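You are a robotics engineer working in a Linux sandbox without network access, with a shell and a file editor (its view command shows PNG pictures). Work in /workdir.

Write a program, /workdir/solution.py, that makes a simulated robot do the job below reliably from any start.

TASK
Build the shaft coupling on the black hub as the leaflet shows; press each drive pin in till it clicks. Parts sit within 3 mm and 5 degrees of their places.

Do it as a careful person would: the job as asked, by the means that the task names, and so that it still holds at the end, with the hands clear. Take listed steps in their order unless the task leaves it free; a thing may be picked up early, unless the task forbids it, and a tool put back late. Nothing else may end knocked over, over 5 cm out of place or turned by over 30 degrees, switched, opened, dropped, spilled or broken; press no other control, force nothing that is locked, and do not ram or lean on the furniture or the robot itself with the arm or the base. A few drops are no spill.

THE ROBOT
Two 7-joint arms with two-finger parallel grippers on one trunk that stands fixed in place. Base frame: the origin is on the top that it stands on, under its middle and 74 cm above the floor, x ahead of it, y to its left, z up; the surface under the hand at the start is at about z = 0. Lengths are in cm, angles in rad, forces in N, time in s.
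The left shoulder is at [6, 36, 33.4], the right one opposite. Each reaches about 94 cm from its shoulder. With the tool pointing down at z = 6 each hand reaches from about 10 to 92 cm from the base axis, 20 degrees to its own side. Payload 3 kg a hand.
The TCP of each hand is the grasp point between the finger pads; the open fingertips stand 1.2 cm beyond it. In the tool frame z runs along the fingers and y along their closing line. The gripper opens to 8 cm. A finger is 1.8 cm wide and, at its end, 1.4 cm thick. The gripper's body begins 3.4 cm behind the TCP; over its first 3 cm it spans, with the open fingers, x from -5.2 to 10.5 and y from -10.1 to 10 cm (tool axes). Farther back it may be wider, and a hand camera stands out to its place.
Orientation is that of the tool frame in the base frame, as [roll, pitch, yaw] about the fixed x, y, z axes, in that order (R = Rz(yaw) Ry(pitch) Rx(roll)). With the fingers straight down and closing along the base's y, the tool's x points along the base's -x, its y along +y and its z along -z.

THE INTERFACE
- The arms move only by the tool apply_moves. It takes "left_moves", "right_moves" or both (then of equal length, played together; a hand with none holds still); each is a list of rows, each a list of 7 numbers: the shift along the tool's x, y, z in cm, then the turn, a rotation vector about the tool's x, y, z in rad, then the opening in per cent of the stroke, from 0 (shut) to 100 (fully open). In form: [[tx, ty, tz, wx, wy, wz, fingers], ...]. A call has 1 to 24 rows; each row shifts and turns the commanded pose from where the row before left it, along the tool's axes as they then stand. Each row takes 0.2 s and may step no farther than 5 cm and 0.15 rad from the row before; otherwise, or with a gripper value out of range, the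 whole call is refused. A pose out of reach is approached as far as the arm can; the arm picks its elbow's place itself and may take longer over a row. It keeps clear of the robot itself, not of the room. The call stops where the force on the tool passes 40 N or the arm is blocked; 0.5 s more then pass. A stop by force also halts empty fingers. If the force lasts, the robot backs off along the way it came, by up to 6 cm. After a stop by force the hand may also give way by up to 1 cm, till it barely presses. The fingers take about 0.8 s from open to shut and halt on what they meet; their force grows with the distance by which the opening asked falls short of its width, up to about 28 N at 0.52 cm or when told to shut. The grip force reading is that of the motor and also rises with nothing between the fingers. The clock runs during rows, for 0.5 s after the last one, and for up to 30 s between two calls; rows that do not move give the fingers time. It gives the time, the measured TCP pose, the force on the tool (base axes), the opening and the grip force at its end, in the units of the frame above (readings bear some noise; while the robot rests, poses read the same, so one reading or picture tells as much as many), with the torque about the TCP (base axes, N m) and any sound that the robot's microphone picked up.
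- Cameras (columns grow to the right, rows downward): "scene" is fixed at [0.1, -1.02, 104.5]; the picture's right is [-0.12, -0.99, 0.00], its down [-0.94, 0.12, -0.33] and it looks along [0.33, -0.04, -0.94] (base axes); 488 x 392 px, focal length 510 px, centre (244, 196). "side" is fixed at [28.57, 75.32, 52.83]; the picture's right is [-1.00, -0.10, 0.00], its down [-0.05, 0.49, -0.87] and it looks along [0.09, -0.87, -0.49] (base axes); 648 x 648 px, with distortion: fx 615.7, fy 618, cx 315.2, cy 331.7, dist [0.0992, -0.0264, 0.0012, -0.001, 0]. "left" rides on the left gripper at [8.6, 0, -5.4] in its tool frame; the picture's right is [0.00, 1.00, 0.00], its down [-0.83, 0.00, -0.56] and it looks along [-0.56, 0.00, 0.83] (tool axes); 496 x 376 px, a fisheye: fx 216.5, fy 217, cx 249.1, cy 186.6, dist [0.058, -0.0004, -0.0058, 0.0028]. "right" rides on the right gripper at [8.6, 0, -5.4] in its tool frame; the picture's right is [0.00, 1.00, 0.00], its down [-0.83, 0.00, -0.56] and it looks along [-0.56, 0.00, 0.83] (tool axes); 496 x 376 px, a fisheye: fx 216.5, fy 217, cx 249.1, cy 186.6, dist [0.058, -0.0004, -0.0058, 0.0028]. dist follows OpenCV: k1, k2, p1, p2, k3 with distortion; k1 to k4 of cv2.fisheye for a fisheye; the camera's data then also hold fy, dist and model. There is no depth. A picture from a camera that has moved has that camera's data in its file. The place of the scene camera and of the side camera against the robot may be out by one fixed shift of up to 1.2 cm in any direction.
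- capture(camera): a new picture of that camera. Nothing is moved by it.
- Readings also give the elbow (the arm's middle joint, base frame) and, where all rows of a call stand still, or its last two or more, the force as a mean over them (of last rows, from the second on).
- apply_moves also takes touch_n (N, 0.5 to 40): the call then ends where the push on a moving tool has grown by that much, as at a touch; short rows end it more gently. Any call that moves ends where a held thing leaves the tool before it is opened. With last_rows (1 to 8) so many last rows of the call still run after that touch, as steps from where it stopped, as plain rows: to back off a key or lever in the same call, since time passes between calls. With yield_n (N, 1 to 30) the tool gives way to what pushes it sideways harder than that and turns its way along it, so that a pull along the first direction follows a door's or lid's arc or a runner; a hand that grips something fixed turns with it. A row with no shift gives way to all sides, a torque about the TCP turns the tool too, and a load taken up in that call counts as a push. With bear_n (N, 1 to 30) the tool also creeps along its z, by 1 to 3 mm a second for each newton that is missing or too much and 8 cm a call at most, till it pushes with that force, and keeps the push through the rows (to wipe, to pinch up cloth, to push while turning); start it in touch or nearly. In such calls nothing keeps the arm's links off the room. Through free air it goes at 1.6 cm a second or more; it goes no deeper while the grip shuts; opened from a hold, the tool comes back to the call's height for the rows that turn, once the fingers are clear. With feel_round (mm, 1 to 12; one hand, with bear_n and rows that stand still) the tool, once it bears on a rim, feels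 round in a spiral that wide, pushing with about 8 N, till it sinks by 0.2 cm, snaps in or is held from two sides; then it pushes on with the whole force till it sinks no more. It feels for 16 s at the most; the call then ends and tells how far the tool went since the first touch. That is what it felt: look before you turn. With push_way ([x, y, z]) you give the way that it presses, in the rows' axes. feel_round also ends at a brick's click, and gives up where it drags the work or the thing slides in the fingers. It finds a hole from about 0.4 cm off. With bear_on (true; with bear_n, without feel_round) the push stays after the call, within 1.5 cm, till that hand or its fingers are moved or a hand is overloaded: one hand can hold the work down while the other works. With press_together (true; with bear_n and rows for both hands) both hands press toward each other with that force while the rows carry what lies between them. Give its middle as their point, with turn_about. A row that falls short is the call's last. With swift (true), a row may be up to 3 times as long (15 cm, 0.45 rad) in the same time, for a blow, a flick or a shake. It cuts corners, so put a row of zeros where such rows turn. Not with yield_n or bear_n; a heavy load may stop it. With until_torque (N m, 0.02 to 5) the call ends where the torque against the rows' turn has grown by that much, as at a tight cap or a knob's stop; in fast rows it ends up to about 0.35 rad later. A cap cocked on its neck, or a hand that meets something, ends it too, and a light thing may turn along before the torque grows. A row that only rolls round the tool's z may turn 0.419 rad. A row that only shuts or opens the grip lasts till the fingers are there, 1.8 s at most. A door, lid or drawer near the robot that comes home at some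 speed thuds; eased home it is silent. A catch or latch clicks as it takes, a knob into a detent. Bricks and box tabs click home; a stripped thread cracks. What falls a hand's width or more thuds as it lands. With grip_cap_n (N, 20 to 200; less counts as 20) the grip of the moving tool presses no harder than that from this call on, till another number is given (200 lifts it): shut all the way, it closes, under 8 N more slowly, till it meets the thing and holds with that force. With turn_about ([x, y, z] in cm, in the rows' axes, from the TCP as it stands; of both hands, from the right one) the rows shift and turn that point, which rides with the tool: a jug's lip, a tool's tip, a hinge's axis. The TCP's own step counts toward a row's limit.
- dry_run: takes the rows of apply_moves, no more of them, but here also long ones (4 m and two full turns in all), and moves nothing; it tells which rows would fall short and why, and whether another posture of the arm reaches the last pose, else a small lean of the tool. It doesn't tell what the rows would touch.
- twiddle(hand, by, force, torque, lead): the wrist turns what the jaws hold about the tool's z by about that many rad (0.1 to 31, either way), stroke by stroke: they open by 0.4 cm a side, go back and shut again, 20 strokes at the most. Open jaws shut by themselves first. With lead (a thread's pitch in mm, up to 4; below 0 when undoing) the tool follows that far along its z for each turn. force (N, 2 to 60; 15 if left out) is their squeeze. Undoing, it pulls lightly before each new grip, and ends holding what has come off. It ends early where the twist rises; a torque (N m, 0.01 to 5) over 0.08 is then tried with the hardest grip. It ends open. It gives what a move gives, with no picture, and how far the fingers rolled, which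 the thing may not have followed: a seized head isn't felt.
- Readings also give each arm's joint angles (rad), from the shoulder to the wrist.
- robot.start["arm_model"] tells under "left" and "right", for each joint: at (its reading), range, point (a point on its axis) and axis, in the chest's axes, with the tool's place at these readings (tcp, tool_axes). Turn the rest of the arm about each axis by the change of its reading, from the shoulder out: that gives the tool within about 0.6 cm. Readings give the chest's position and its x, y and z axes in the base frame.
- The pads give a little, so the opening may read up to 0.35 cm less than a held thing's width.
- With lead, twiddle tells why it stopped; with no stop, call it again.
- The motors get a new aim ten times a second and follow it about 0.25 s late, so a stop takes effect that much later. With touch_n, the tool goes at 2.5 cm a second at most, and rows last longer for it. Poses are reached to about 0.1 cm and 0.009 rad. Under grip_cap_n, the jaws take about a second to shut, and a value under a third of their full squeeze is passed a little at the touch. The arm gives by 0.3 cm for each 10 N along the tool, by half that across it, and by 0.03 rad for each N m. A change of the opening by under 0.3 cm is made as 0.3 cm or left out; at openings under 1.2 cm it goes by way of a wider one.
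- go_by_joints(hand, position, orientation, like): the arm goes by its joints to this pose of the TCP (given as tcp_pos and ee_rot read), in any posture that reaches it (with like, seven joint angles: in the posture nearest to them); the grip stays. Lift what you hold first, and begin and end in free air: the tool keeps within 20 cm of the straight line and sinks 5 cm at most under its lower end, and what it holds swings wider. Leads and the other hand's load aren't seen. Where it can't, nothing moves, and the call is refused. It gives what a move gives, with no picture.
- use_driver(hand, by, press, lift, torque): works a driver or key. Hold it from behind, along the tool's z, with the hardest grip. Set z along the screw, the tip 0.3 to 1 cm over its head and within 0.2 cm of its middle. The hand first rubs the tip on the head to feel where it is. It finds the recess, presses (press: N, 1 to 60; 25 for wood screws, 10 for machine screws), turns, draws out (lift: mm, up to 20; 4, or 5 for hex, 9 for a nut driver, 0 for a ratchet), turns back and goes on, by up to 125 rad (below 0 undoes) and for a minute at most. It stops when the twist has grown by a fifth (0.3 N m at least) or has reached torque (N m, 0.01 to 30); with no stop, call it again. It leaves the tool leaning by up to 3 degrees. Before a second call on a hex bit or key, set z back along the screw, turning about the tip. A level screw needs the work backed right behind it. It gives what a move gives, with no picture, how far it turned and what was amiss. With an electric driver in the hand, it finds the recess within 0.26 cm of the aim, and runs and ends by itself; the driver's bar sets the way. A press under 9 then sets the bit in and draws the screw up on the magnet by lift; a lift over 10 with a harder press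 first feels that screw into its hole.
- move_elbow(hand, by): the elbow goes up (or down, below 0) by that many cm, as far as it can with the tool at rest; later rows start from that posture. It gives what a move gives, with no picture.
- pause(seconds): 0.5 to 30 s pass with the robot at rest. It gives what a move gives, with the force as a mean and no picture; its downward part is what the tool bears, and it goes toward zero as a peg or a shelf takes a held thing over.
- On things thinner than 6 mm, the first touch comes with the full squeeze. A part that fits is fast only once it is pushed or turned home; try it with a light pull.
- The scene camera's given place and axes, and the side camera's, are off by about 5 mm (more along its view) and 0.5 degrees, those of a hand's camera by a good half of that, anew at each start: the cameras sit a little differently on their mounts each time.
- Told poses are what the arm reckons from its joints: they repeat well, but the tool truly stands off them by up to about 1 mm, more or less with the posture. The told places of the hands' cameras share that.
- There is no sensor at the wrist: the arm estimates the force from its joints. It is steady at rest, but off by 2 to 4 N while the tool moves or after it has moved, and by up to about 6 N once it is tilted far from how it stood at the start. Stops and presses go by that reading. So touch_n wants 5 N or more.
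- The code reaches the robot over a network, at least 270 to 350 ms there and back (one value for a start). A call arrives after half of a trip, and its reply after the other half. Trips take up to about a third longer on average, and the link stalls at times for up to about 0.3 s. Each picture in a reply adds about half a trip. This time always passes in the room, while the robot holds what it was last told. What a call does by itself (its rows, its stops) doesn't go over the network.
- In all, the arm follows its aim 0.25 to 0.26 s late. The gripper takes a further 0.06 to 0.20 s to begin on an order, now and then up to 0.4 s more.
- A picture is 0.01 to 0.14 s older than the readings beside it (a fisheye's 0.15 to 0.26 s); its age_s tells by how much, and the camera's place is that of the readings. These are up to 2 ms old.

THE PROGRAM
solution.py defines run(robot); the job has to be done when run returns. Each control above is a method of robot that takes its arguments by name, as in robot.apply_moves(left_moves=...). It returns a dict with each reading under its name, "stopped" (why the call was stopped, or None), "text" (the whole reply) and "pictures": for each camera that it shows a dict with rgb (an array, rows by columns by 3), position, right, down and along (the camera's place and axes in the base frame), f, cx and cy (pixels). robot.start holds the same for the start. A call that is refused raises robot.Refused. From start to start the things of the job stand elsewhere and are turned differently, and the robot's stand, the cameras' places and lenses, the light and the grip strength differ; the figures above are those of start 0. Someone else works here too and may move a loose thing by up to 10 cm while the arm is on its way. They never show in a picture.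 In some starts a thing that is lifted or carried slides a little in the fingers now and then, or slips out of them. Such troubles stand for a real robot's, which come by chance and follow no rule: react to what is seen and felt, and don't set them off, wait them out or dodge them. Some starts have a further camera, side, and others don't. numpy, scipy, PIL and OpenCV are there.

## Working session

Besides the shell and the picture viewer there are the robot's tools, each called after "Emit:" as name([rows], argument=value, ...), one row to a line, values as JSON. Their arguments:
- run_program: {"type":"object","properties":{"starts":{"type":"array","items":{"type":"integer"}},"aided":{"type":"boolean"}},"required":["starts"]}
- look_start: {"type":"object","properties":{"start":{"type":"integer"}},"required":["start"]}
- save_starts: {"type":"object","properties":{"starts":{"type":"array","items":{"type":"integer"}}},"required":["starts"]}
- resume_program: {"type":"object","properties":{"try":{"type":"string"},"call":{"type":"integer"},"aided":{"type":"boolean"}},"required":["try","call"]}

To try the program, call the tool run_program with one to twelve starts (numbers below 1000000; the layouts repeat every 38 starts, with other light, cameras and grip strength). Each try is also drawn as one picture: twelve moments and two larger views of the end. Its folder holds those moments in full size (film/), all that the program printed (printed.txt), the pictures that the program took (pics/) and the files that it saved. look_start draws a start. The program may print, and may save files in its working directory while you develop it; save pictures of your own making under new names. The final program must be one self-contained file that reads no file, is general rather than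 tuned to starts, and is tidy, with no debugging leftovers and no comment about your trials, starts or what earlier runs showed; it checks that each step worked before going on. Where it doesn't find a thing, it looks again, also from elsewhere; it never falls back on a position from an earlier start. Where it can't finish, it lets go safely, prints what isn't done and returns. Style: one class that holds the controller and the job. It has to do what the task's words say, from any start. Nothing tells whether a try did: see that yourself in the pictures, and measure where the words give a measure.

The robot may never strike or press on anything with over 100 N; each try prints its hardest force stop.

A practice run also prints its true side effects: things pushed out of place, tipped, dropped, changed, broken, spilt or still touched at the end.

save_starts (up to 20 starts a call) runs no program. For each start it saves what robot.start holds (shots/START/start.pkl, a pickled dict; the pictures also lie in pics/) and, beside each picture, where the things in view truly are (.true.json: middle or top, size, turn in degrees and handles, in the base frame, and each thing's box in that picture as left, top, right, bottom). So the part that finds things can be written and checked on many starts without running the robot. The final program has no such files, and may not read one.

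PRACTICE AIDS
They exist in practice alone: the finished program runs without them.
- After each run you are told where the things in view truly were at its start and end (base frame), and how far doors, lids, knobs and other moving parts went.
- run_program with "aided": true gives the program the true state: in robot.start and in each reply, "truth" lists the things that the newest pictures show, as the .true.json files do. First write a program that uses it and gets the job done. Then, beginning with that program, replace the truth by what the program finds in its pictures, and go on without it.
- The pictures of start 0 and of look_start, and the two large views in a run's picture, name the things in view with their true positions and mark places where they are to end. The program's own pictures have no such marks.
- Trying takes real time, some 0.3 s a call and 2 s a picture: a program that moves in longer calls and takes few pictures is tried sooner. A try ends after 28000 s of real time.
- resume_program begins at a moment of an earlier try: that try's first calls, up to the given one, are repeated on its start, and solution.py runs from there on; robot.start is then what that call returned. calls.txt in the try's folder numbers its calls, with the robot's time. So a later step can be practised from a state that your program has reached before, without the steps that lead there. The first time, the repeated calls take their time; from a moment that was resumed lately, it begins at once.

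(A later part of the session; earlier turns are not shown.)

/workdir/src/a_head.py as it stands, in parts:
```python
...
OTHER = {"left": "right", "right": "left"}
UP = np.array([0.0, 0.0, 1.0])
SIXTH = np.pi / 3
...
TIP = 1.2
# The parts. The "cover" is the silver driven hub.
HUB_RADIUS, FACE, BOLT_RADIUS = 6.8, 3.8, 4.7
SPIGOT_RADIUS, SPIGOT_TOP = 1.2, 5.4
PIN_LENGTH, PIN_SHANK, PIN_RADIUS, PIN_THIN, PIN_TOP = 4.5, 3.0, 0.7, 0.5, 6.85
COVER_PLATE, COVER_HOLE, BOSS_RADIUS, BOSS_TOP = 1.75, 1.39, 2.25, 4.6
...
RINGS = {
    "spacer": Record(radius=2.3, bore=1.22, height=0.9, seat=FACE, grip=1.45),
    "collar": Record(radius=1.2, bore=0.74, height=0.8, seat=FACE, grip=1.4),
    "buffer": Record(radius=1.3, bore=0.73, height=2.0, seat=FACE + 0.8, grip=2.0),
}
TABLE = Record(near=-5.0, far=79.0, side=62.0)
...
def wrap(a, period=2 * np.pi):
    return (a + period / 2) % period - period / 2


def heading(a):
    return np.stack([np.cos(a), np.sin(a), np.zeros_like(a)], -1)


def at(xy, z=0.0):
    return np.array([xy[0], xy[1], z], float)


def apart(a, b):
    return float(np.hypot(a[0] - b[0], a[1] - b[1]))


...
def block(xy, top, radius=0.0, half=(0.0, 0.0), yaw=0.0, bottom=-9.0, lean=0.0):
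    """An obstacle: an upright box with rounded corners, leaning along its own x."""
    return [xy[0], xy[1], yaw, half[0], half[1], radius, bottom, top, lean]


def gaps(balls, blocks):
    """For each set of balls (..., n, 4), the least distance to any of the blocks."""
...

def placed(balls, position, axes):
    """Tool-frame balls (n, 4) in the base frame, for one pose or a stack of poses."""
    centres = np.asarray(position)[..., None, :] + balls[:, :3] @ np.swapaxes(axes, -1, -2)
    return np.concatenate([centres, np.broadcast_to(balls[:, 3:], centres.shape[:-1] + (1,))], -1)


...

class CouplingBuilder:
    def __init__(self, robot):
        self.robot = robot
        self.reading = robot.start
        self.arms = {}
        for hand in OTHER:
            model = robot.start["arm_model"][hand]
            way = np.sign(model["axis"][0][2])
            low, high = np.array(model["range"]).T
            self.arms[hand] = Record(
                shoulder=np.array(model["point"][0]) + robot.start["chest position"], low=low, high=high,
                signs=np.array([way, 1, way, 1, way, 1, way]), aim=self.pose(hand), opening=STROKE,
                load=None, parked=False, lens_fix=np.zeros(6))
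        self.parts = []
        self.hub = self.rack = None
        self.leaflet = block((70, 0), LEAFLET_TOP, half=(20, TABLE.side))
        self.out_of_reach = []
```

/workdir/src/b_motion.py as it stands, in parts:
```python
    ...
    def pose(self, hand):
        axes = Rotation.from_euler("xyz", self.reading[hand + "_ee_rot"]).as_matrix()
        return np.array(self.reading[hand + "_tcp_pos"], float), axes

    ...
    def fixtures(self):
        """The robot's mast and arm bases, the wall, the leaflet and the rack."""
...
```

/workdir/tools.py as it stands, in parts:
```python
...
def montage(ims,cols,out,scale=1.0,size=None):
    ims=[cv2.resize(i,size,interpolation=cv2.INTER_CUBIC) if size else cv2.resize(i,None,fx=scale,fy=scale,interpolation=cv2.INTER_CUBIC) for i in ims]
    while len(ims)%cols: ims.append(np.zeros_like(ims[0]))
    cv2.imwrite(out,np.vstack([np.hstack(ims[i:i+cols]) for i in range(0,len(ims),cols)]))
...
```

View /workdir/v/a.png

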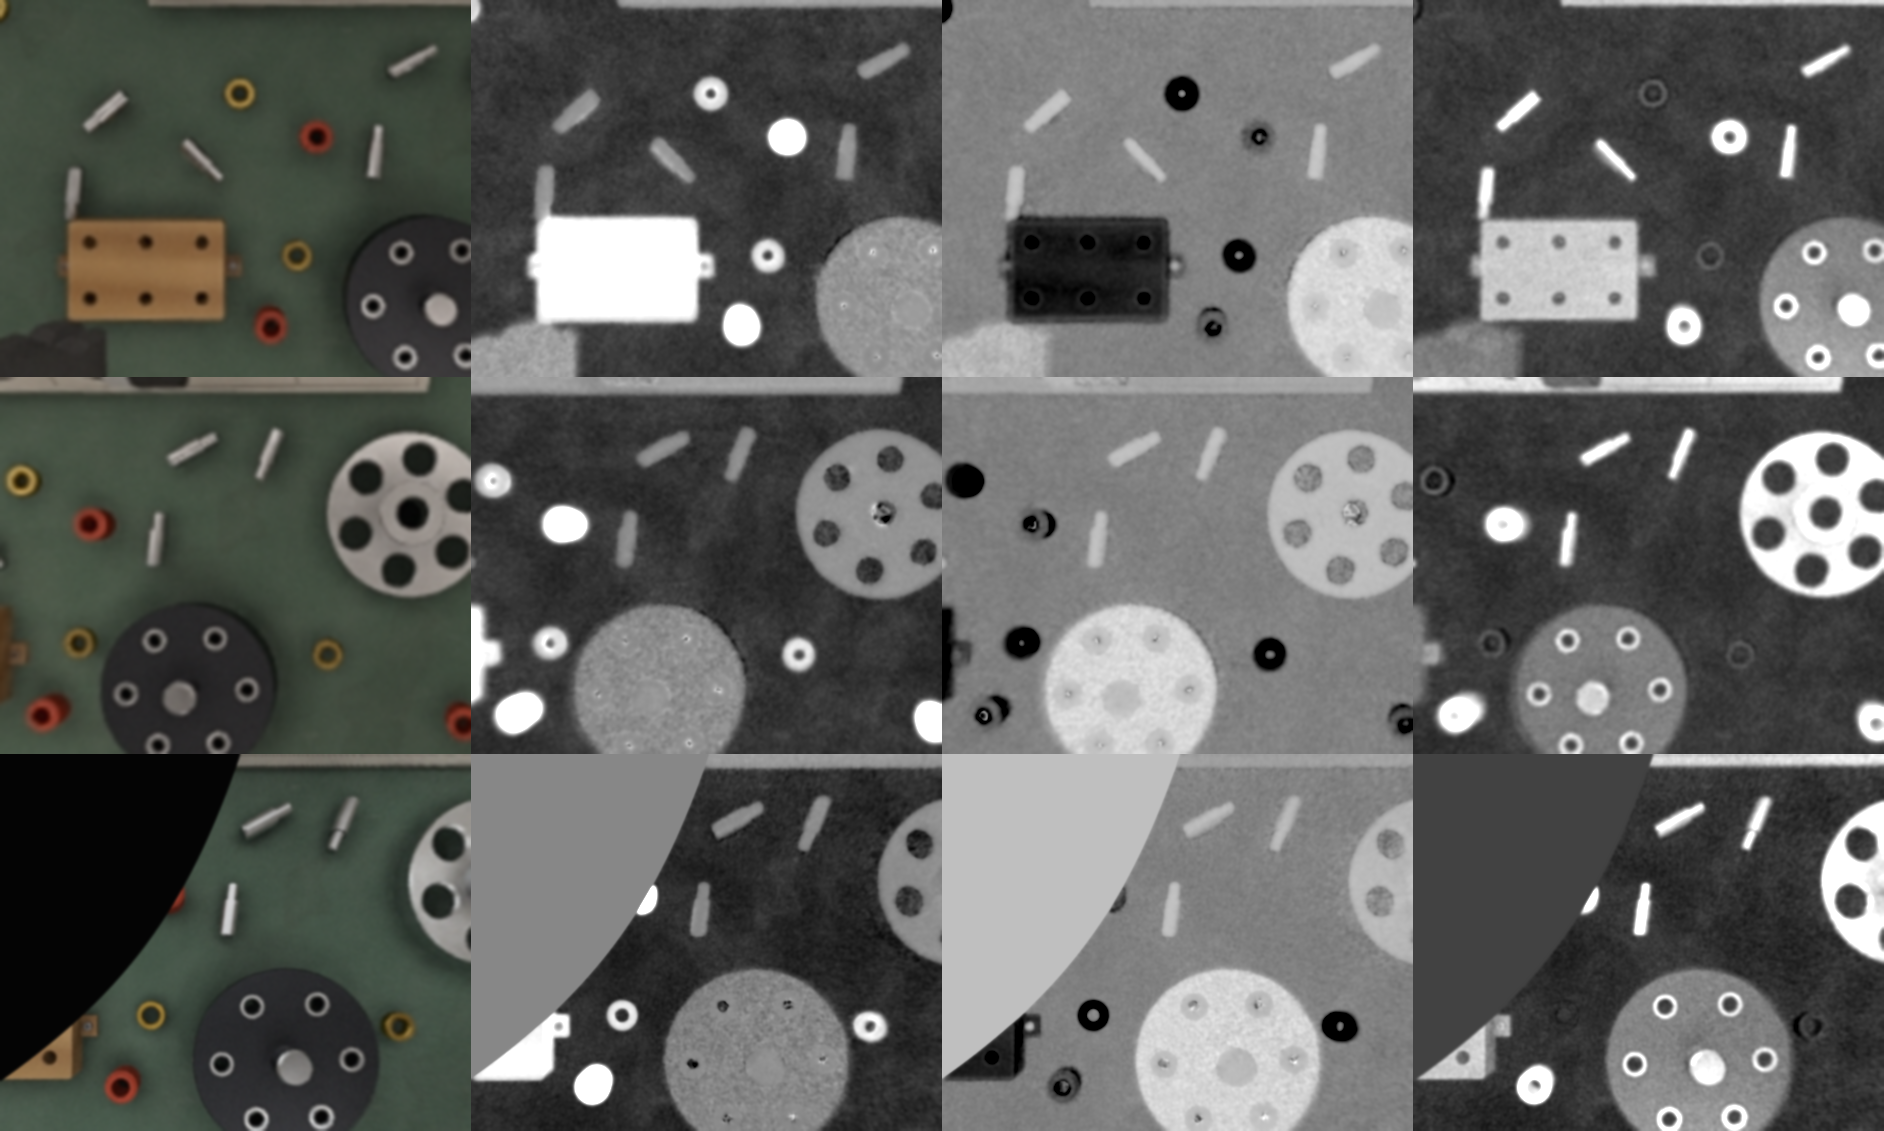

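```bash
cd /workdir/src && cat > a_vision.py <<'EOF'


def corrected(view, fix):
    """The view with its camera shifted and turned by a small correction in the camera's own axes."""
    position, axes = view.told
    return Record(**{**vars(view), "position": position + axes @ fix[:3],
                     "axes": axes @ Rotation.from_rotvec(fix[3:]).as_matrix()})


def project(view, points):
    local = (points - view.position) @ view.axes
    off_axis = np.hypot(local[..., 0], local[..., 1]) + 1e-9
    angle = np.arctan2(off_axis, local[..., 2])
    radius = angle * np.polyval([*view.dist[::-1], 1], np.minimum(angle, 1.5) ** 2)
    return local[..., :2] * (radius / off_axis)[..., None] * view.focal + view.centre


def sample(image, pixels):
    pixels = np.asarray(pixels, np.float32)
    flat = pixels if pixels.ndim == 3 else pixels.reshape(1, -1, 2)
    return cv2.remap(image, flat[..., 0], flat[..., 1], cv2.INTER_LINEAR).reshape(pixels.shape[:-1] + image.shape[2:])


def top_view(view, centre, half, z, cell):
    """A square of the level plane at height z: its points and which colours the view shows there."""
    x, y = (np.arange(max(c - half, low), max(min(c + half, high), low + 1), cell)
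            for c, low, high in zip(centre, (TABLE.near, -TABLE.side), (TABLE.far, TABLE.side)))
    points = np.stack(np.meshgrid(x, y, [z], indexing="ij"), -1)[:, :, 0]
    return points, colours(view, points)


def colours(view, points):
    """Which materials show at the points, from colour ratios against the green top."""
    warm, cool, light = np.moveaxis(sample(view.ratios, project(view, points)), -1, 0)
    grey = (warm > 0.09) & (warm < 0.36) & (cool > -0.02) & (warm + cool > 0.19)
    return Record(table=(np.abs(warm) < 0.1) & (np.abs(cool) < 0.09) & (light > -2) & (light != 0),
                  pale=grey & (light > -0.3), dark=grey & (cool > 0.1) & (light <= -0.3), buffer=warm > 0.75,
                  collar=(warm > 0.12) & (cool < -0.16) & (cool < -0.95 * warm),
                  wood=(warm > 0.25) & (warm < 0.8) & (cool < -0.3 * warm) & (cool > -0.95 * warm))


def stencil(cell, reach):
    steps = np.arange(-np.ceil(reach / cell), np.ceil(reach / cell) + 1) * cell
    return np.meshgrid(steps, steps, indexing="ij")


def share(mask, shape):
    """At every cell, the share of the stencil's shape that the mask fills."""
    return cv2.filter2D(mask.astype(np.float32), -1, shape.astype(np.float32) / shape.sum(), borderType=cv2.BORDER_CONSTANT)


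def peaks(score, least, cells):
    """Cells where the score passes `least` and is the highest within so many cells, best first."""
    score = score.copy()
    while score.max() > least:
        i, j = np.unravel_index(score.argmax(), score.shape)
        yield i, j, float(score[i, j])
        cv2.circle(score, (int(j), int(i)), int(cells), -1.0, -1)


def circle(centre, radius, count=32):
    outward = heading(np.arange(count) * 2 * np.pi / count)
    return centre + radius * outward, outward


def outline(view, xy, radius, bottom, top, count=32):
    """The silhouette of an upright cylinder: its top rim on the far side, its foot on the near side."""
    points, outward = circle(at(xy), radius, count)
    points[:, 2] = np.where(((points - view.position) * outward).sum(1) > 0, top, bottom)
    return points, outward


def pin_outline(view, centre, way):
    """The silhouette of a pin, `way` leading from its thick end to its thin one."""
    stations = np.r_[np.linspace(0.3, PIN_SHANK - 0.3, 7), np.linspace(PIN_SHANK + 0.3, PIN_LENGTH - 0.3, 4)]
    spine = centre + np.outer(stations - PIN_LENGTH / 2, way)
    radii = np.where(stations < PIN_SHANK, PIN_RADIUS, PIN_THIN)[:, None]
    sight = centre - view.position
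    across = np.cross(way, sight) / np.linalg.norm(np.cross(way, sight))
    points, outward = [spine + radii * across, spine - radii * across], [across + 0 * spine, -across + 0 * spine]
    for sign, radius in ((-1, PIN_RADIUS - 0.1), (1, PIN_THIN - 0.1)):
        end = centre + sign * way * PIN_LENGTH / 2
        bulge = np.cross(across, way) * -np.sign(sign * way @ (end - view.position))
        angles = np.linspace(-0.7, 0.7, 5)[:, None]
        points.append(end + radius * (np.cos(angles) * bulge + np.sin(angles) * across))
        outward.append(sign * way + 0 * angles)
    return np.concatenate(points), np.concatenate(outward)


def edge_near(view, points, outward, ink, reach):
    """Where the ink falls off most steeply near each outline point: pixels, directions, and whether it does."""
    pixels = project(view, points)
    ways = project(view, points + 0.02 * outward) - pixels
    ways /= np.linalg.norm(ways, axis=1, keepdims=True)
    steps = np.arange(-reach - 0.75, reach + 0.8, 0.25)
    profile = sample(view.inks[ink], pixels[:, None] + steps[:, None] * ways[:, None])
    fall = profile[:, :-6] - profile[:, 6:]
    best = fall[:, 1:-1].argmax(1) + 1
    before, peak, after = (fall[np.arange(len(best)), best + k] for k in (-1, 0, 1))
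    offset = steps[best + 3] + 0.125 * np.clip((before - after) / np.minimum(before - 2 * peak + after, -1e-6), -1, 1)
    return pixels + offset[:, None] * ways, ways, (peak > 0.15) & (peak >= np.maximum(before, after))


def fit_edges(model, guess, spread, reaches=(5, 3, 2, 2)):
    """Fits model(x) -> [(view, points, outward, ink)] to the edges in the pictures.

    Returns x and the share of the points that lie on an edge."""
    x = guess = np.array(guess, float)
    for reach in reaches:
        edges = [edge_near(*outline, reach) for outline in model(x)]

        def misses(x):
            return np.concatenate([((project(view, points) - pixels) * ways).sum(1)[seen]
                                   for (view, points, _, _), (pixels, ways, seen) in zip(model(x), edges)])

        x = least_squares(lambda x: np.r_[misses(x), 0.3 * (x - guess) / spread], x, x_scale=spread,
                          loss="cauchy", f_scale=reach / 4, max_nfev=12).x
    return x, (np.abs(misses(x)) < 1).sum() / sum(len(seen) for _, _, seen in edges)
EOF
cat > c_see.py <<'EOF'

    # ------------------------------------------------------------------ seeing

    def view_of(self, hand, picture):
        arm = self.arms[hand]
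        rgb = cv2.GaussianBlur(picture["rgb"].astype(np.float32), (0, 0), 0.6) + 4
        green = (rgb[..., 1] > 1.05 * np.maximum(rgb[..., 0], rgb[..., 2])) & (rgb[..., 1] > 30)
        if green.sum() > 3000:
            arm.table_colour = np.median(rgb[green], 0)
        red, green, blue = np.moveaxis(rgb / arm.table_colour, -1, 0).astype(np.float32)
        warm, cool = np.log(red / green), np.log(blue / green)
        grey = np.clip((warm + cool) / 0.36, 0, 1)
        axes = Rotation.from_matrix(np.transpose([picture[k] for k in ("right", "down", "along")])).as_matrix()
        view = Record(hand=hand, told=(np.array(picture["position"], float), axes), dist=np.array(picture["dist"]),
                      focal=np.array([picture["f"], picture["fy"]]), centre=np.array([picture["cx"], picture["cy"]]),
                      ratios=np.dstack([warm, cool, np.log(green)]),
                      inks={"light": green, "shade": -green, "grey": grey, "green": -grey,
                            "buffer": red - green, "collar": (red + green) / 2 - blue})
        return corrected(view, arm.lens_fix)

    def look(self, hand):
        return self.view_of(hand, self.robot.capture(camera=hand)["pictures"][hand])

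    def spot_discs(self, view, kind):
        """The black hub or the cover in a view, as a list of at most one part."""
        z, cell = FACE if kind == "hub" else COVER_PLATE, 0.25
        points, seen = top_view(view, view.position, 1.1 * view.position[2] + 8, z, cell)
        mask = seen.dark if kind == "hub" else seen.pale
        r = np.hypot(*stencil(cell, 8.6))
        around = (r > 7.5) & (r < 8.5)
        score = (share(mask, ((r > 6.1) & (r < 6.7)) | ((r > 2.4) & (r < 3.1))) - share(mask, around)
                 - (share(seen.table, around) < 0.4))
        for i, j, value in peaks(score, 0.55, 40):
            angles = np.arange(120) * np.pi / 60
            rings = points[i, j] + np.multiply.outer(BOLT_RADIUS + np.linspace(-0.7, 0.7, 5), heading(angles))
            found = colours(view, rings)
            holes = ~(found.dark if kind == "hub" else found.pale)
            sixfold = (holes * np.exp(6j * angles)).mean()
            if abs(sixfold) > 0.06:
                return [Record(kind=kind, xy=points[i, j, :2], yaw=np.angle(sixfold) / 6, score=value)]
        return []

    def spot_parts(self, view):
        """The loose parts that a view shows on the table."""
        cell = 0.125
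        points, seen = top_view(view, view.position, 1.1 * view.position[2] + 3, 0.8, cell)
        x, y = stencil(cell, 3.4)
        r = np.hypot(x, y)
        parts = self.spot_discs(view, "cover")
        for kind, mask, margin in (("spacer", seen.pale, 0.5), ("collar", seen.collar, 0.45), ("buffer", seen.buffer, 0.8)):
            ring = RINGS[kind]
            wall = (r > ring.bore + 0.1) & (r < ring.radius - 0.05)
            around = (r > ring.radius + margin) & (r < ring.radius + margin + 0.5)
            score = share(mask, wall) - share(mask, around) - (share(seen.table, around) < 0.4)
            if kind == "spacer":
                score -= share(mask, r < 0.8)
            parts += [Record(kind=kind, xy=points[i, j, :2], yaw=0.0, score=value)
                      for i, j, value in peaks(score, 0.6, 2.2 / cell)]
        scores, yaws = [], np.arange(24) * np.pi / 12
        for yaw in yaws:
            along, across = x * np.cos(yaw) + y * np.sin(yaw), np.abs(y * np.cos(yaw) - x * np.sin(yaw))
            radius = np.where(along < PIN_SHANK - PIN_LENGTH / 2, PIN_RADIUS, PIN_THIN)
            outside = np.maximum(np.abs(along) - PIN_LENGTH / 2, across - radius)
            around = (outside > 0.15) & (outside < 0.7)
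            scores.append(share(seen.pale, outside < -0.05) - share(seen.pale, around))
        score = np.max(scores, 0) - (share(seen.table, (r > 2.4) & (r < 3.2)) < 0.4)
        parts += [Record(kind="pin", xy=points[i, j, :2], yaw=yaws[np.argmax([s[i, j] for s in scores])], score=value)
                  for i, j, value in peaks(score, 0.55, 1.6 / cell)]
        return parts
EOF
cd ..; cat > build.sh <<'EOF'
#!/bin/bash
# build.sh [extra files]: assemble solution.py from src/
cd /workdir
python3 - "$@" <<'PY'
import sys,glob
head=open('src/a_head.py').read(); i=head.index('\n\nclass CouplingBuilder')
s=head[:i]+open('src/a_vision.py').read()+head[i:]+''.join(open(f).read() for f in sorted(glob.glob('src/[b-y]_*.py')))
open('core.py','w').write(s)
for f in sys.argv[1:]: s+=open(f).read()
if len(sys.argv)>1: open('solution.py','w').write(s)
PY
EOF
chmod +x build.sh; sed -i 's/load=None, parked=False, lens_fix=np.zeros(6))/load=None, parked=False, lens_fix=np.zeros(6), table_colour=np.array([80.0, 98.0, 83.0]))/' src/a_head.py; ./build.sh
cat > t.py <<'EOF'
from core import *; from tools import *
import time
class R: pass
ims=[]
for n in (10,2,3,9):
    r=R(); r.start=pickle.load(open(f'shots/{n}/start.pkl','rb')); b=CouplingBuilder(r)
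    L=pickle.load(open(f'runs/010_start{n}/log.pkl','rb'))
    im=np.zeros((440,640,3),np.uint8); P=lambda xy:(int(320-xy[1]*5),int(400-xy[0]*5))
    for l in L:
        for t in l['truth']: cv2.circle(im,P(t['centre']),12,(90,90,90),1)
    for l in L:
        t0=time.time(); v=b.view_of(l['hand'],l['pic']); ps=b.spot_parts(v)+b.spot_discs(v,'hub'); dt=time.time()-t0
        for p in ps:
            c={'pin':(255,255,255),'collar':(0,220,220),'buffer':(0,0,255),'spacer':(200,255,200),'cover':(255,150,0),'hub':(255,0,255)}[p.kind]
            cv2.circle(im,P(p.xy),2,c,-1)
            if p.kind in('pin','hub','cover'): cv2.line(im,P(p.xy),P(p.xy+4*heading(p.yaw)[:2]),c,1)
    ims.append(im)
print(dt); montage(ims,2,'v/a.png',1.2)
EOF
python3 t.py
```

```text
0.4173471927642822
```

View /workdir/v/a.png

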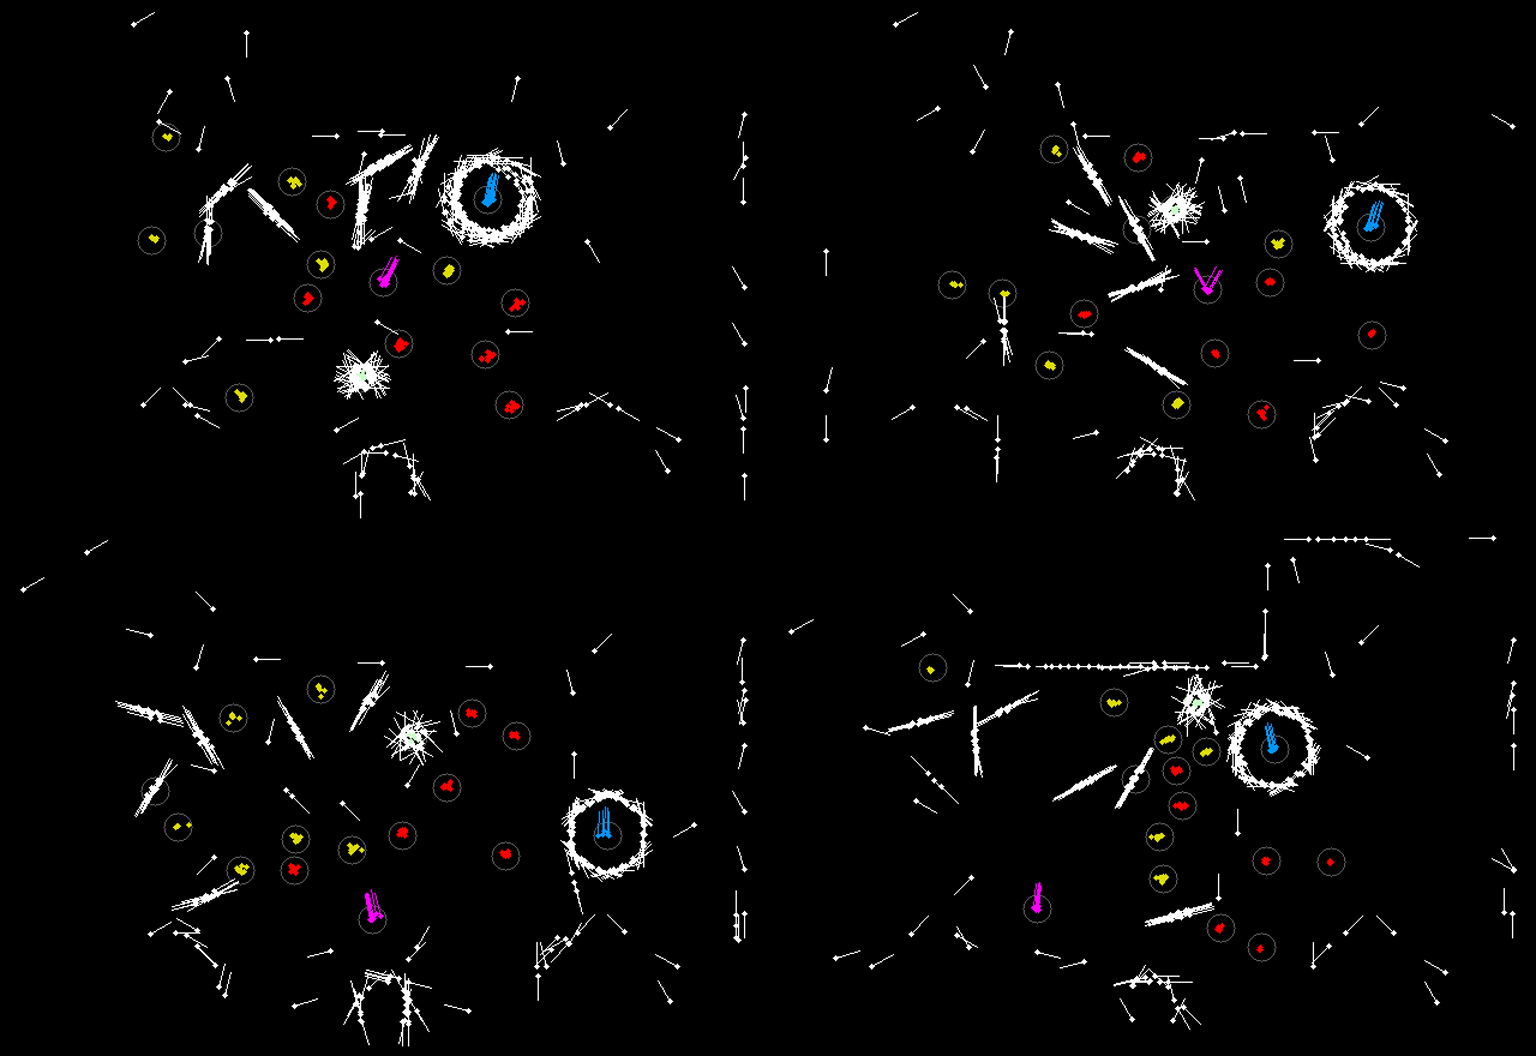

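```bash
cd /workdir/src && python3 - <<'EOF'
s=open('a_vision.py').read()
s=s.replace("""    Returns x and the share of the points that lie on an edge.\"\"\"""","""    Returns x and how well it fits, from 0 to 1.\"\"\"""")
s=s.replace("    return x, (np.abs(misses(x)) < 1).sum() / sum(len(seen) for _, _, seen in edges)","    return x, np.exp(-misses(x) ** 2).sum() / sum(len(seen) for _, _, seen in edges)")
open('a_vision.py','w').write(s)
s=open('c_see.py').read()
i=s.index("        scores, yaws = []")
s=s[:i]+'''        scores, yaws = [], np.arange(12) * np.pi / 12
        for yaw in yaws:
            along, across = np.abs(x * np.cos(yaw) + y * np.sin(yaw)), np.abs(y * np.cos(yaw) - x * np.sin(yaw))
            outside = np.maximum(along - PIN_LENGTH / 2, across - 0.6)
            scores.append(share(seen.pale, outside < -0.05) - share(seen.pale, (outside > 0.25) & (outside < 0.8)))
        score = np.max(scores, 0) - (share(seen.table, (r > 2.4) & (r < 3.2)) < 0.4)
        for i, j, value in peaks(score, 0.6, 1.6 / cell):
            pin = Record(kind="pin", xy=points[i, j, :2], yaw=yaws[np.argmax([s[i, j] for s in scores])], score=value)
            spine = points[i, j] + np.outer(np.linspace(-2, 2, 9), heading(pin.yaw))
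            beside = [colours(view, spine + side * heading(pin.yaw + np.pi / 2)).pale.mean() for side in (-1.3, 1.3)]
            beyond = colours(view, points[i, j] + np.outer([-3.1, 3.1], heading(pin.yaw))).pale
            taken = any(apart(p.xy, pin.xy) < {"spacer": 2.7, "cover": 7.2}.get(p.kind, 0) for p in parts)
            if max(beside) < 0.5 and not beyond.all() and not taken and self.in_sight(view, pin.xy):
                parts.append(pin)
        parts = [p for p in parts if p.kind == "cover" or self.in_sight(view, p.xy)]
        return [p for p in (self.measure([view], p) for p in parts) if p.fit > 0.5]

    def in_sight(self, view, xy, z=0.8):
        """Whether a place on the table shows in the view, not too slantwise and not hidden."""
        point = at(xy, z)
        sight = view.position - point
        if apart(view.position, xy) > 1.25 * sight[2] or abs(xy[1]) > TABLE.side - 2:
            return False
        ray = point + np.outer(np.arange(0, 1, 0.5 / np.linalg.norm(sight)), sight)
        x, y, z = ((ray - view.tool[0]) @ view.tool[1]).T
        in_hand = (np.abs(x) < 1.2) & (np.abs(np.abs(y) - view.opening / 2 - 1.2) < 1.5) & (z < TIP + 0.3)
        in_hand |= (np.abs(x) < 3.2) & (np.abs(y) < 10.5) & (z < -3)
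        pixel = project(view, point) - view.centre
        return (not in_hand.any() and np.hypot(*pixel) < 235 and pixel[1] > 12 - view.centre[1]
                and gaps(np.c_[ray, np.zeros(len(ray))], self.fixtures() + self.hub_blocks(False)) > -0.1)

    def part_outlines(self, view, kind, xy, yaw, rise=0.0):
        if kind == "pin":
            return [(view, *pin_outline(view, at(xy, PIN_RADIUS + rise), heading(yaw)), "grey")]
        if kind == "cover":
            outlines = [(view, *outline(view, xy, HUB_RADIUS, rise, rise + COVER_PLATE, 48), "grey")]
            for k in range(6):
                points, outward = circle(at(xy, rise + COVER_PLATE) + BOLT_RADIUS * heading(yaw + k * SIXTH), COVER_HOLE, 16)
                near = ((points - view.position) * outward).sum(1) < 0
                outlines.append((view, points[near], outward[near], "shade"))
            return outlines
        ring = RINGS[kind]
        return [(view, *outline(view, xy, ring.radius, rise, rise + ring.height), "grey" if kind == "spacer" else kind)]

    def measure(self, views, part):
        """The part fitted to its edges in the views; two views also tell how far it lies off the reckoned height."""
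        fits = []
        for yaw in (part.yaw, part.yaw + np.pi)[:1 + (part.kind == "pin" and len(views) == 1)]:
            fits.append(fit_edges(lambda x: [o for v in views for o in self.part_outlines(v, part.kind, x[:2], *x[2:])],
                                  [*part.xy, yaw, 0], [0.5, 0.5, 0.2, 0.15 if len(views) > 1 else 0.001], (4, 2.5, 2)))
        x, fit = max(fits, key=lambda f: f[1])
        return Record(**{**vars(part), "xy": x[:2], "yaw": x[2], "rise": x[3], "fit": fit,
                         "range": np.linalg.norm(views[0].position - at(x))})

    def hub_blocks(self, fine):
        return [] if self.hub is None else [block(self.hub.xy, FACE, HUB_RADIUS)]

    def hub_outlines(self, view, xy, yaw, rise=0.0):
        outlines = [(view, *outline(view, xy, HUB_RADIUS, rise + FLANGE_UNDER, rise + FACE, 48), "grey")]
        for k in range(6):
            centre = at(xy, rise + FACE) + BOLT_RADIUS * heading(yaw + k * SIXTH)
            outlines += [(view, *circle(centre, 0.863, 16), "light"), (view, *circle(centre, 0.6, 16), "shade")]
        return outlines
'''
s=s.replace("""view = Record(hand=hand, told=""","""view = Record(hand=hand, tool=self.pose(hand), opening=self.reading[hand + "_width"],
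                      told=""")
open('c_see.py','w').write(s)
s=open('a_head.py').read()
s=s.replace("HUB_RADIUS, FACE, BOLT_RADIUS = 6.8, 3.8, 4.7","HUB_RADIUS, FLANGE_UNDER, FACE, BOLT_RADIUS = 6.8, 2.0, 3.8, 4.7")
open('a_head.py','w').write(s)
EOF
cd ..; ./build.sh; cat > off.py <<'EOF'
from core import *; from tools import *
import time,glob,collections
np.set_printoptions(precision=3,suppress=True,linewidth=170)
class R: pass
def builder(n):
    r=R(); r.start=pickle.load(open(f'shots/{n%38}/start.pkl','rb')); return CouplingBuilder(r)
def view(b,l):
    b.reading=dict(b.reading); h=l['hand']; b.reading[h+'_tcp_pos']=l['pose'][0]; b.reading[h+'_ee_rot']=Rotation.from_matrix(l['pose'][1]).as_euler('xyz'); b.reading[h+'_width']=l['opening']
    return b.view_of(h,l['pic'])
def draw(v,outs,rgb,k=3):
    im=cv2.resize(rgb[...,::-1],None,fx=k,fy=k,interpolation=cv2.INTER_CUBIC)
    for o in outs:
        for u in project(v,o[1]): cv2.circle(im,tuple(((u+.5)*k-.5).round().astype(int).tolist()),1,(255,0,255),-1)
    return im
EOF
cat > t.py <<'EOF'
from off import *
ims=[]; E=collections.defaultdict(list)
for n in (10,2,3,9):
    b=builder(n); L=pickle.load(open(f'runs/010_start{n}/log.pkl','rb')); b.leaflet=block((0,0),-5)
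    T={(t['name'],*t['centre']):t for l in L for t in l['truth']}.values()
    th=[t for t in T if t['name']=='driving hub'][0]
    for h in OTHER:
        V=[view(b,l) for l in L if l['hand']==h and l['tag']=='hub']
        hub=b.spot_discs(V[-1],'hub')[0]; t0=time.time()
        x,f=fit_edges(lambda x:[o for v in V for o in b.hub_outlines(corrected(v,x[3:]),x[:2],x[2])],[*hub.xy,hub.yaw,0,0,0,0,0,0],[.5,.5,.1,.3,.3,.3,.005,.005,.005],(8,5,3,2,2))
        print(n,h,len(V),x[:2]-th['centre'][:2],round(wrap(np.degrees(x[2])-th['yaw'],60),1),x[3:6],np.degrees(x[6:]),round(f,2),round(time.time()-t0,1))
        b.arms[h].lens_fix=x[3:]
        print('   per view',[ (fit_edges(lambda y:b.hub_outlines(corrected(v,x[3:]),y[:2],*y[2:]),[*x[:3],0],[.5,.5,.1,.3])[0]-[*x[:3],0]) for v in V])
    b.hub=hub
    im=np.zeros((440,640,3),np.uint8); P=lambda xy:(int(320-xy[1]*5),int(400-xy[0]*5))
    for t in T: cv2.circle(im,P(t['centre']),12,(90,90,90),1)
    for l in L:
        t0=time.time(); v=view(b,l); ps=b.spot_parts(v); dt=time.time()-t0
        for p in ps:
            c={'pin':(255,255,255),'collar':(0,220,220),'buffer':(0,0,255),'spacer':(200,255,200),'cover':(255,150,0),'hub':(255,0,255)}[p.kind]
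            cv2.circle(im,P(p.xy),2,c,-1)
            if p.kind in('pin','hub','cover'): cv2.line(im,P(p.xy),P(p.xy+4*heading(p.yaw)[:2]),c,1)
            t=min(T,key=lambda t:apart(t['centre'],p.xy))
            if apart(t['centre'],p.xy)<1.5: E[p.kind].append([apart(t['centre'],p.xy),p.fit,p.range,abs(wrap(np.degrees(p.yaw)-t['yaw'],60 if p.kind=='cover' else 360))])
    ims.append(im)
for k,e in E.items(): print(k,len(e),*[np.percentile(np.array(e)[:,i],[5,50,95,100]) for i in range(4 if k in('pin','cover') else 3)])
print(dt); montage(ims,2,'v/a.png',1.2)
EOF
python3 t.py
```

```text
10 left 4 [ 0.016 -0.054] 0.1 [-0.173 -0.075 -0.136] [0.487 0.279 0.138] 0.77 0.7
   per view [array([0.014, 0.003, 0.001, 0.031]), array([-0.024,  0.014, -0.001,  0.027]), array([ 0.008,  0.007,  0.001, -0.008]), array([ 0.052, -0.062, -0.   , -0.317])]
10 right 4 [ 0.161 -0.023] -0.2 [0.298 0.359 0.004] [-0.401 -0.163  0.1  ] 0.78 0.7
   per view [array([-0.004,  0.005, -0.   ,  0.011]), array([ 0.002, -0.008,  0.   ,  0.004]), array([ 0.002, -0.006, -0.   ,  0.023]), array([ 0.036,  0.035, -0.001, -0.267])]Traceback (most recent call last):
  File "/workdir/t.py", line 18, in <module>
    t0=time.time(); v=view(b,l); ps=b.spot_parts(v); dt=time.time()-t0
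                                    ~~~~~~~~~~~~^^^
  File "/workdir/core.py", line 497, in spot_parts
    return [p for p in (self.measure([view], p) for p in parts) if p.fit > 0.5]
                       ^^^^^^^^^^^^^^^^^^^^^^^^^^^^^^^^^^^^^^^^
  File "/workdir/core.py", line 497, in <genexpr>
    return [p for p in (self.measure([view], p) for p in parts) if p.fit > 0.5]
                        ~~~~~~~~~~~~^^^^^^^^^^^
  File "/workdir/core.py", line 530, in measure
    fits.append(fit_edges(lambda x: [o for v in views for o in self.part_outlines(v, part.kind, x[:2], *x[2:])],
                ~~~~~~~~~^^^^^^^^^^^^^^^^^^^^^^^^^^^^^^^^^^^^^^^^^^^^^^^^^^^^^^^^^^^^^^^^^^^^^^^^^^^^^^^^^^^^^^^
                          [*part.xy, yaw, 0], [0.5, 0.5, 0.2, 0.15 if len(views) > 1 else 0.001], (4, 2.5, 2)))
                          ^^^^^^^^^^^^^^^^^^^^^^^^^^^^^^^^^^^^^^^^^^^^^^^^^^^^^^^^^^^^^^^^^^^^^^^^^^^^^^^^^^^^
  File "/workdir/core.py", line 211, in fit_edges
    edges = [edge_near(*outline, reach) for outline in model(x)]
             ~~~~~~~~~^^^^^^^^^^^^^^^^^
  File "/workdir/core.py", line 197, in edge_near
    profile = sample(view.inks[ink], pixels[:, None] + steps[:, None] * ways[:, None])
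  File "/workdir/core.py", line 122, in sample
    return cv2.remap(image, flat[..., 0], flat[..., 1], cv2.INTER_LINEAR).reshape(pixels.shape[:-1] + image.shape[2:])
           ~~~~~~~~~^^^^^^^^^^^^^^^^^^^^^^^^^^^^^^^^^^^^^^^^^^^^^^^^^^^^^
cv2.error: OpenCV(4.12.0) /io/opencv/modules/imgproc/src/imgwarp.cpp:1703: error: (-215:Assertion failed) !_map1.empty() in function 'remap'
```

View /workdir/v/a.png

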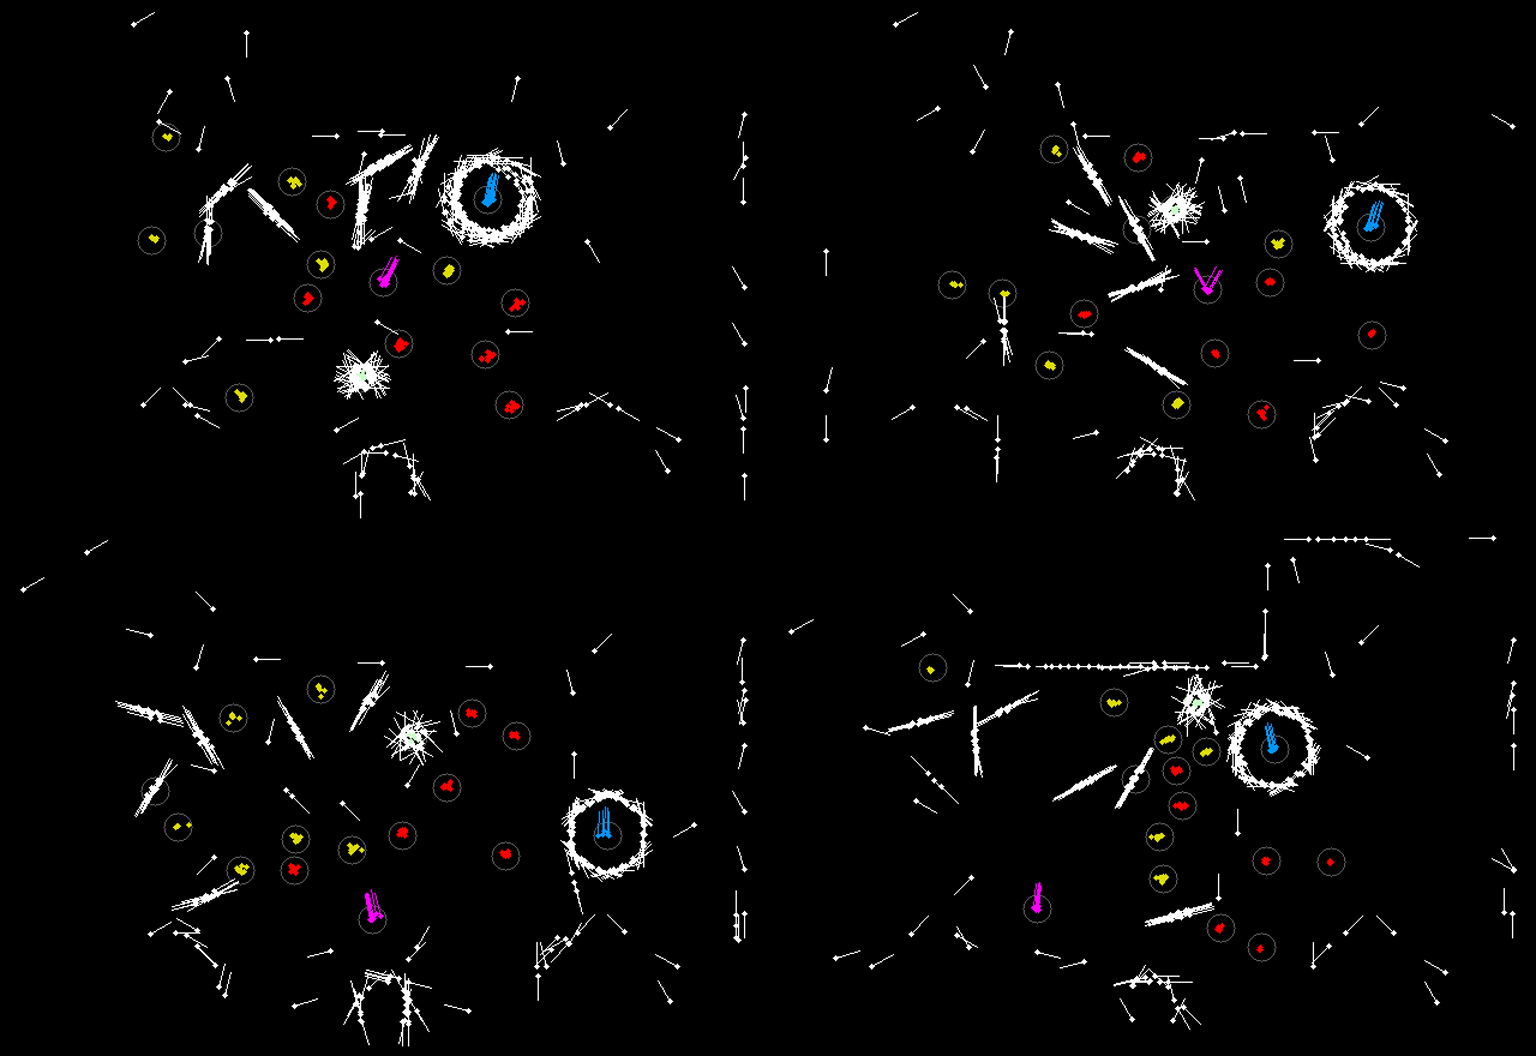

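```bash
cd /workdir; python3 - <<'EOF'
s=open('src/c_see.py').read()
a=s.index("                points, outward = circle(at(xy, rise + COVER_PLATE)"); b=s.index("            return outlines\n        ring")
s=s[:a]+'''                centre = at(xy, rise + COVER_PLATE) + BOLT_RADIUS * heading(yaw + k * SIXTH)
                outlines.append((view, *circle(centre, COVER_HOLE, 16), "shade"))
'''+s[b:]
open('src/c_see.py','w').write(s)
EOF
./build.sh; cat > t2.py <<'EOF'
from off import *
def outl(view,xy,yaw,g,dz=0):
    o=[(view,*outline(view,xy,g[0],g[1]+dz,FACE+dz,48),"grey")]
    for k in range(6):
        c=at(xy,FACE+dz)+g[2]*heading(yaw+k*SIXTH)
        o+=[(view,*circle(c+g[5]*UP,g[3],16),"light"),(view,*circle(c+g[5]*UP,g[4],16),"shade")]
    return o
A=[]
for n in (10,2,3,9):
    b=builder(n); L=pickle.load(open(f'runs/010_start{n}/log.pkl','rb'))
    T={(t['name'],*t['centre']):t for l in L for t in l['truth']}.values()
    th=[t for t in T if t['name']=='driving hub'][0]
    for h in OTHER:
        V=[view(b,l) for l in L if l['hand']==h and l['tag']=='hub']
        hub=b.spot_discs(V[-1],'hub')[0]
        x,f=fit_edges(lambda x:[o for v in V for o in outl(corrected(v,x[3:9]),x[:2],x[2],x[9:])],[*hub.xy,hub.yaw,0,0,0,0,0,0,6.8,2,4.7,.863,.6,0],[.5,.5,.1,.3,.3,.3,.005,.005,.005,1,1,1,1,1,1],(8,5,3,2,2))
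        print(n,h,len(V),x[:2]-th['centre'][:2],x[3:6],np.degrees(x[6:9]),x[9:],round(f,2)); A.append(x[9:])
print(np.median(A,0))
l=[l for l in L if l['hand']==h and l['tag']=='hub'][1]; v=corrected(V[1],x[3:9])
cv2.imwrite('v/a.png',draw(v,outl(v,x[:2],x[2],x[9:]),l['pic']['rgb'],5)[300:1150,800:1700])
EOF
python3 t2.py
```

```text
10 left 4 [ 0.016 -0.055] [-0.17  -0.141  0.165] [0.345 0.271 0.171] [6.631 3.416 4.643 0.875 0.548 0.102] 0.93
10 right 4 [ 0.162 -0.026] [0.253 0.336 0.187] [-0.456 -0.066  0.217] [6.673 3.563 4.673 0.879 0.554 0.101] 0.94
2 left 4 [-0.043 -0.059] [-0.102  0.002  0.389] [-0.053  0.326 -0.106] [6.652 3.308 4.655 0.876 0.551 0.119] 0.94
2 right 4 [-0.039 -0.018] [-0.121  0.091 -0.382] [ 0.029 -0.091  0.556] [6.646 3.351 4.661 0.899 0.516 0.098] 0.91
3 left 4 [0.074 0.058] [-0.121 -0.395  0.416] [-0.086  0.011  0.252] [6.653 3.428 4.654 0.867 0.563 0.111] 0.93
3 right 4 [0.107 0.167] [ 0.143  0.004 -0.69 ] [0.034 0.107 0.188] [6.658 3.416 4.663 0.871 0.561 0.145] 0.92
9 left 4 [-0.009  0.025] [-0.098  0.132 -0.113] [ 0.377 -0.095 -0.091] [6.665 3.143 4.686 0.919 0.498 0.092] 0.83
9 right 3 [-0.08   0.032] [-0.191 -0.263 -0.097] [-0.026 -0.243  0.361] [6.667 3.555 4.669 0.865 0.573 0.135] 0.95
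[6.655 3.416 4.662 0.875 0.553 0.107]
```

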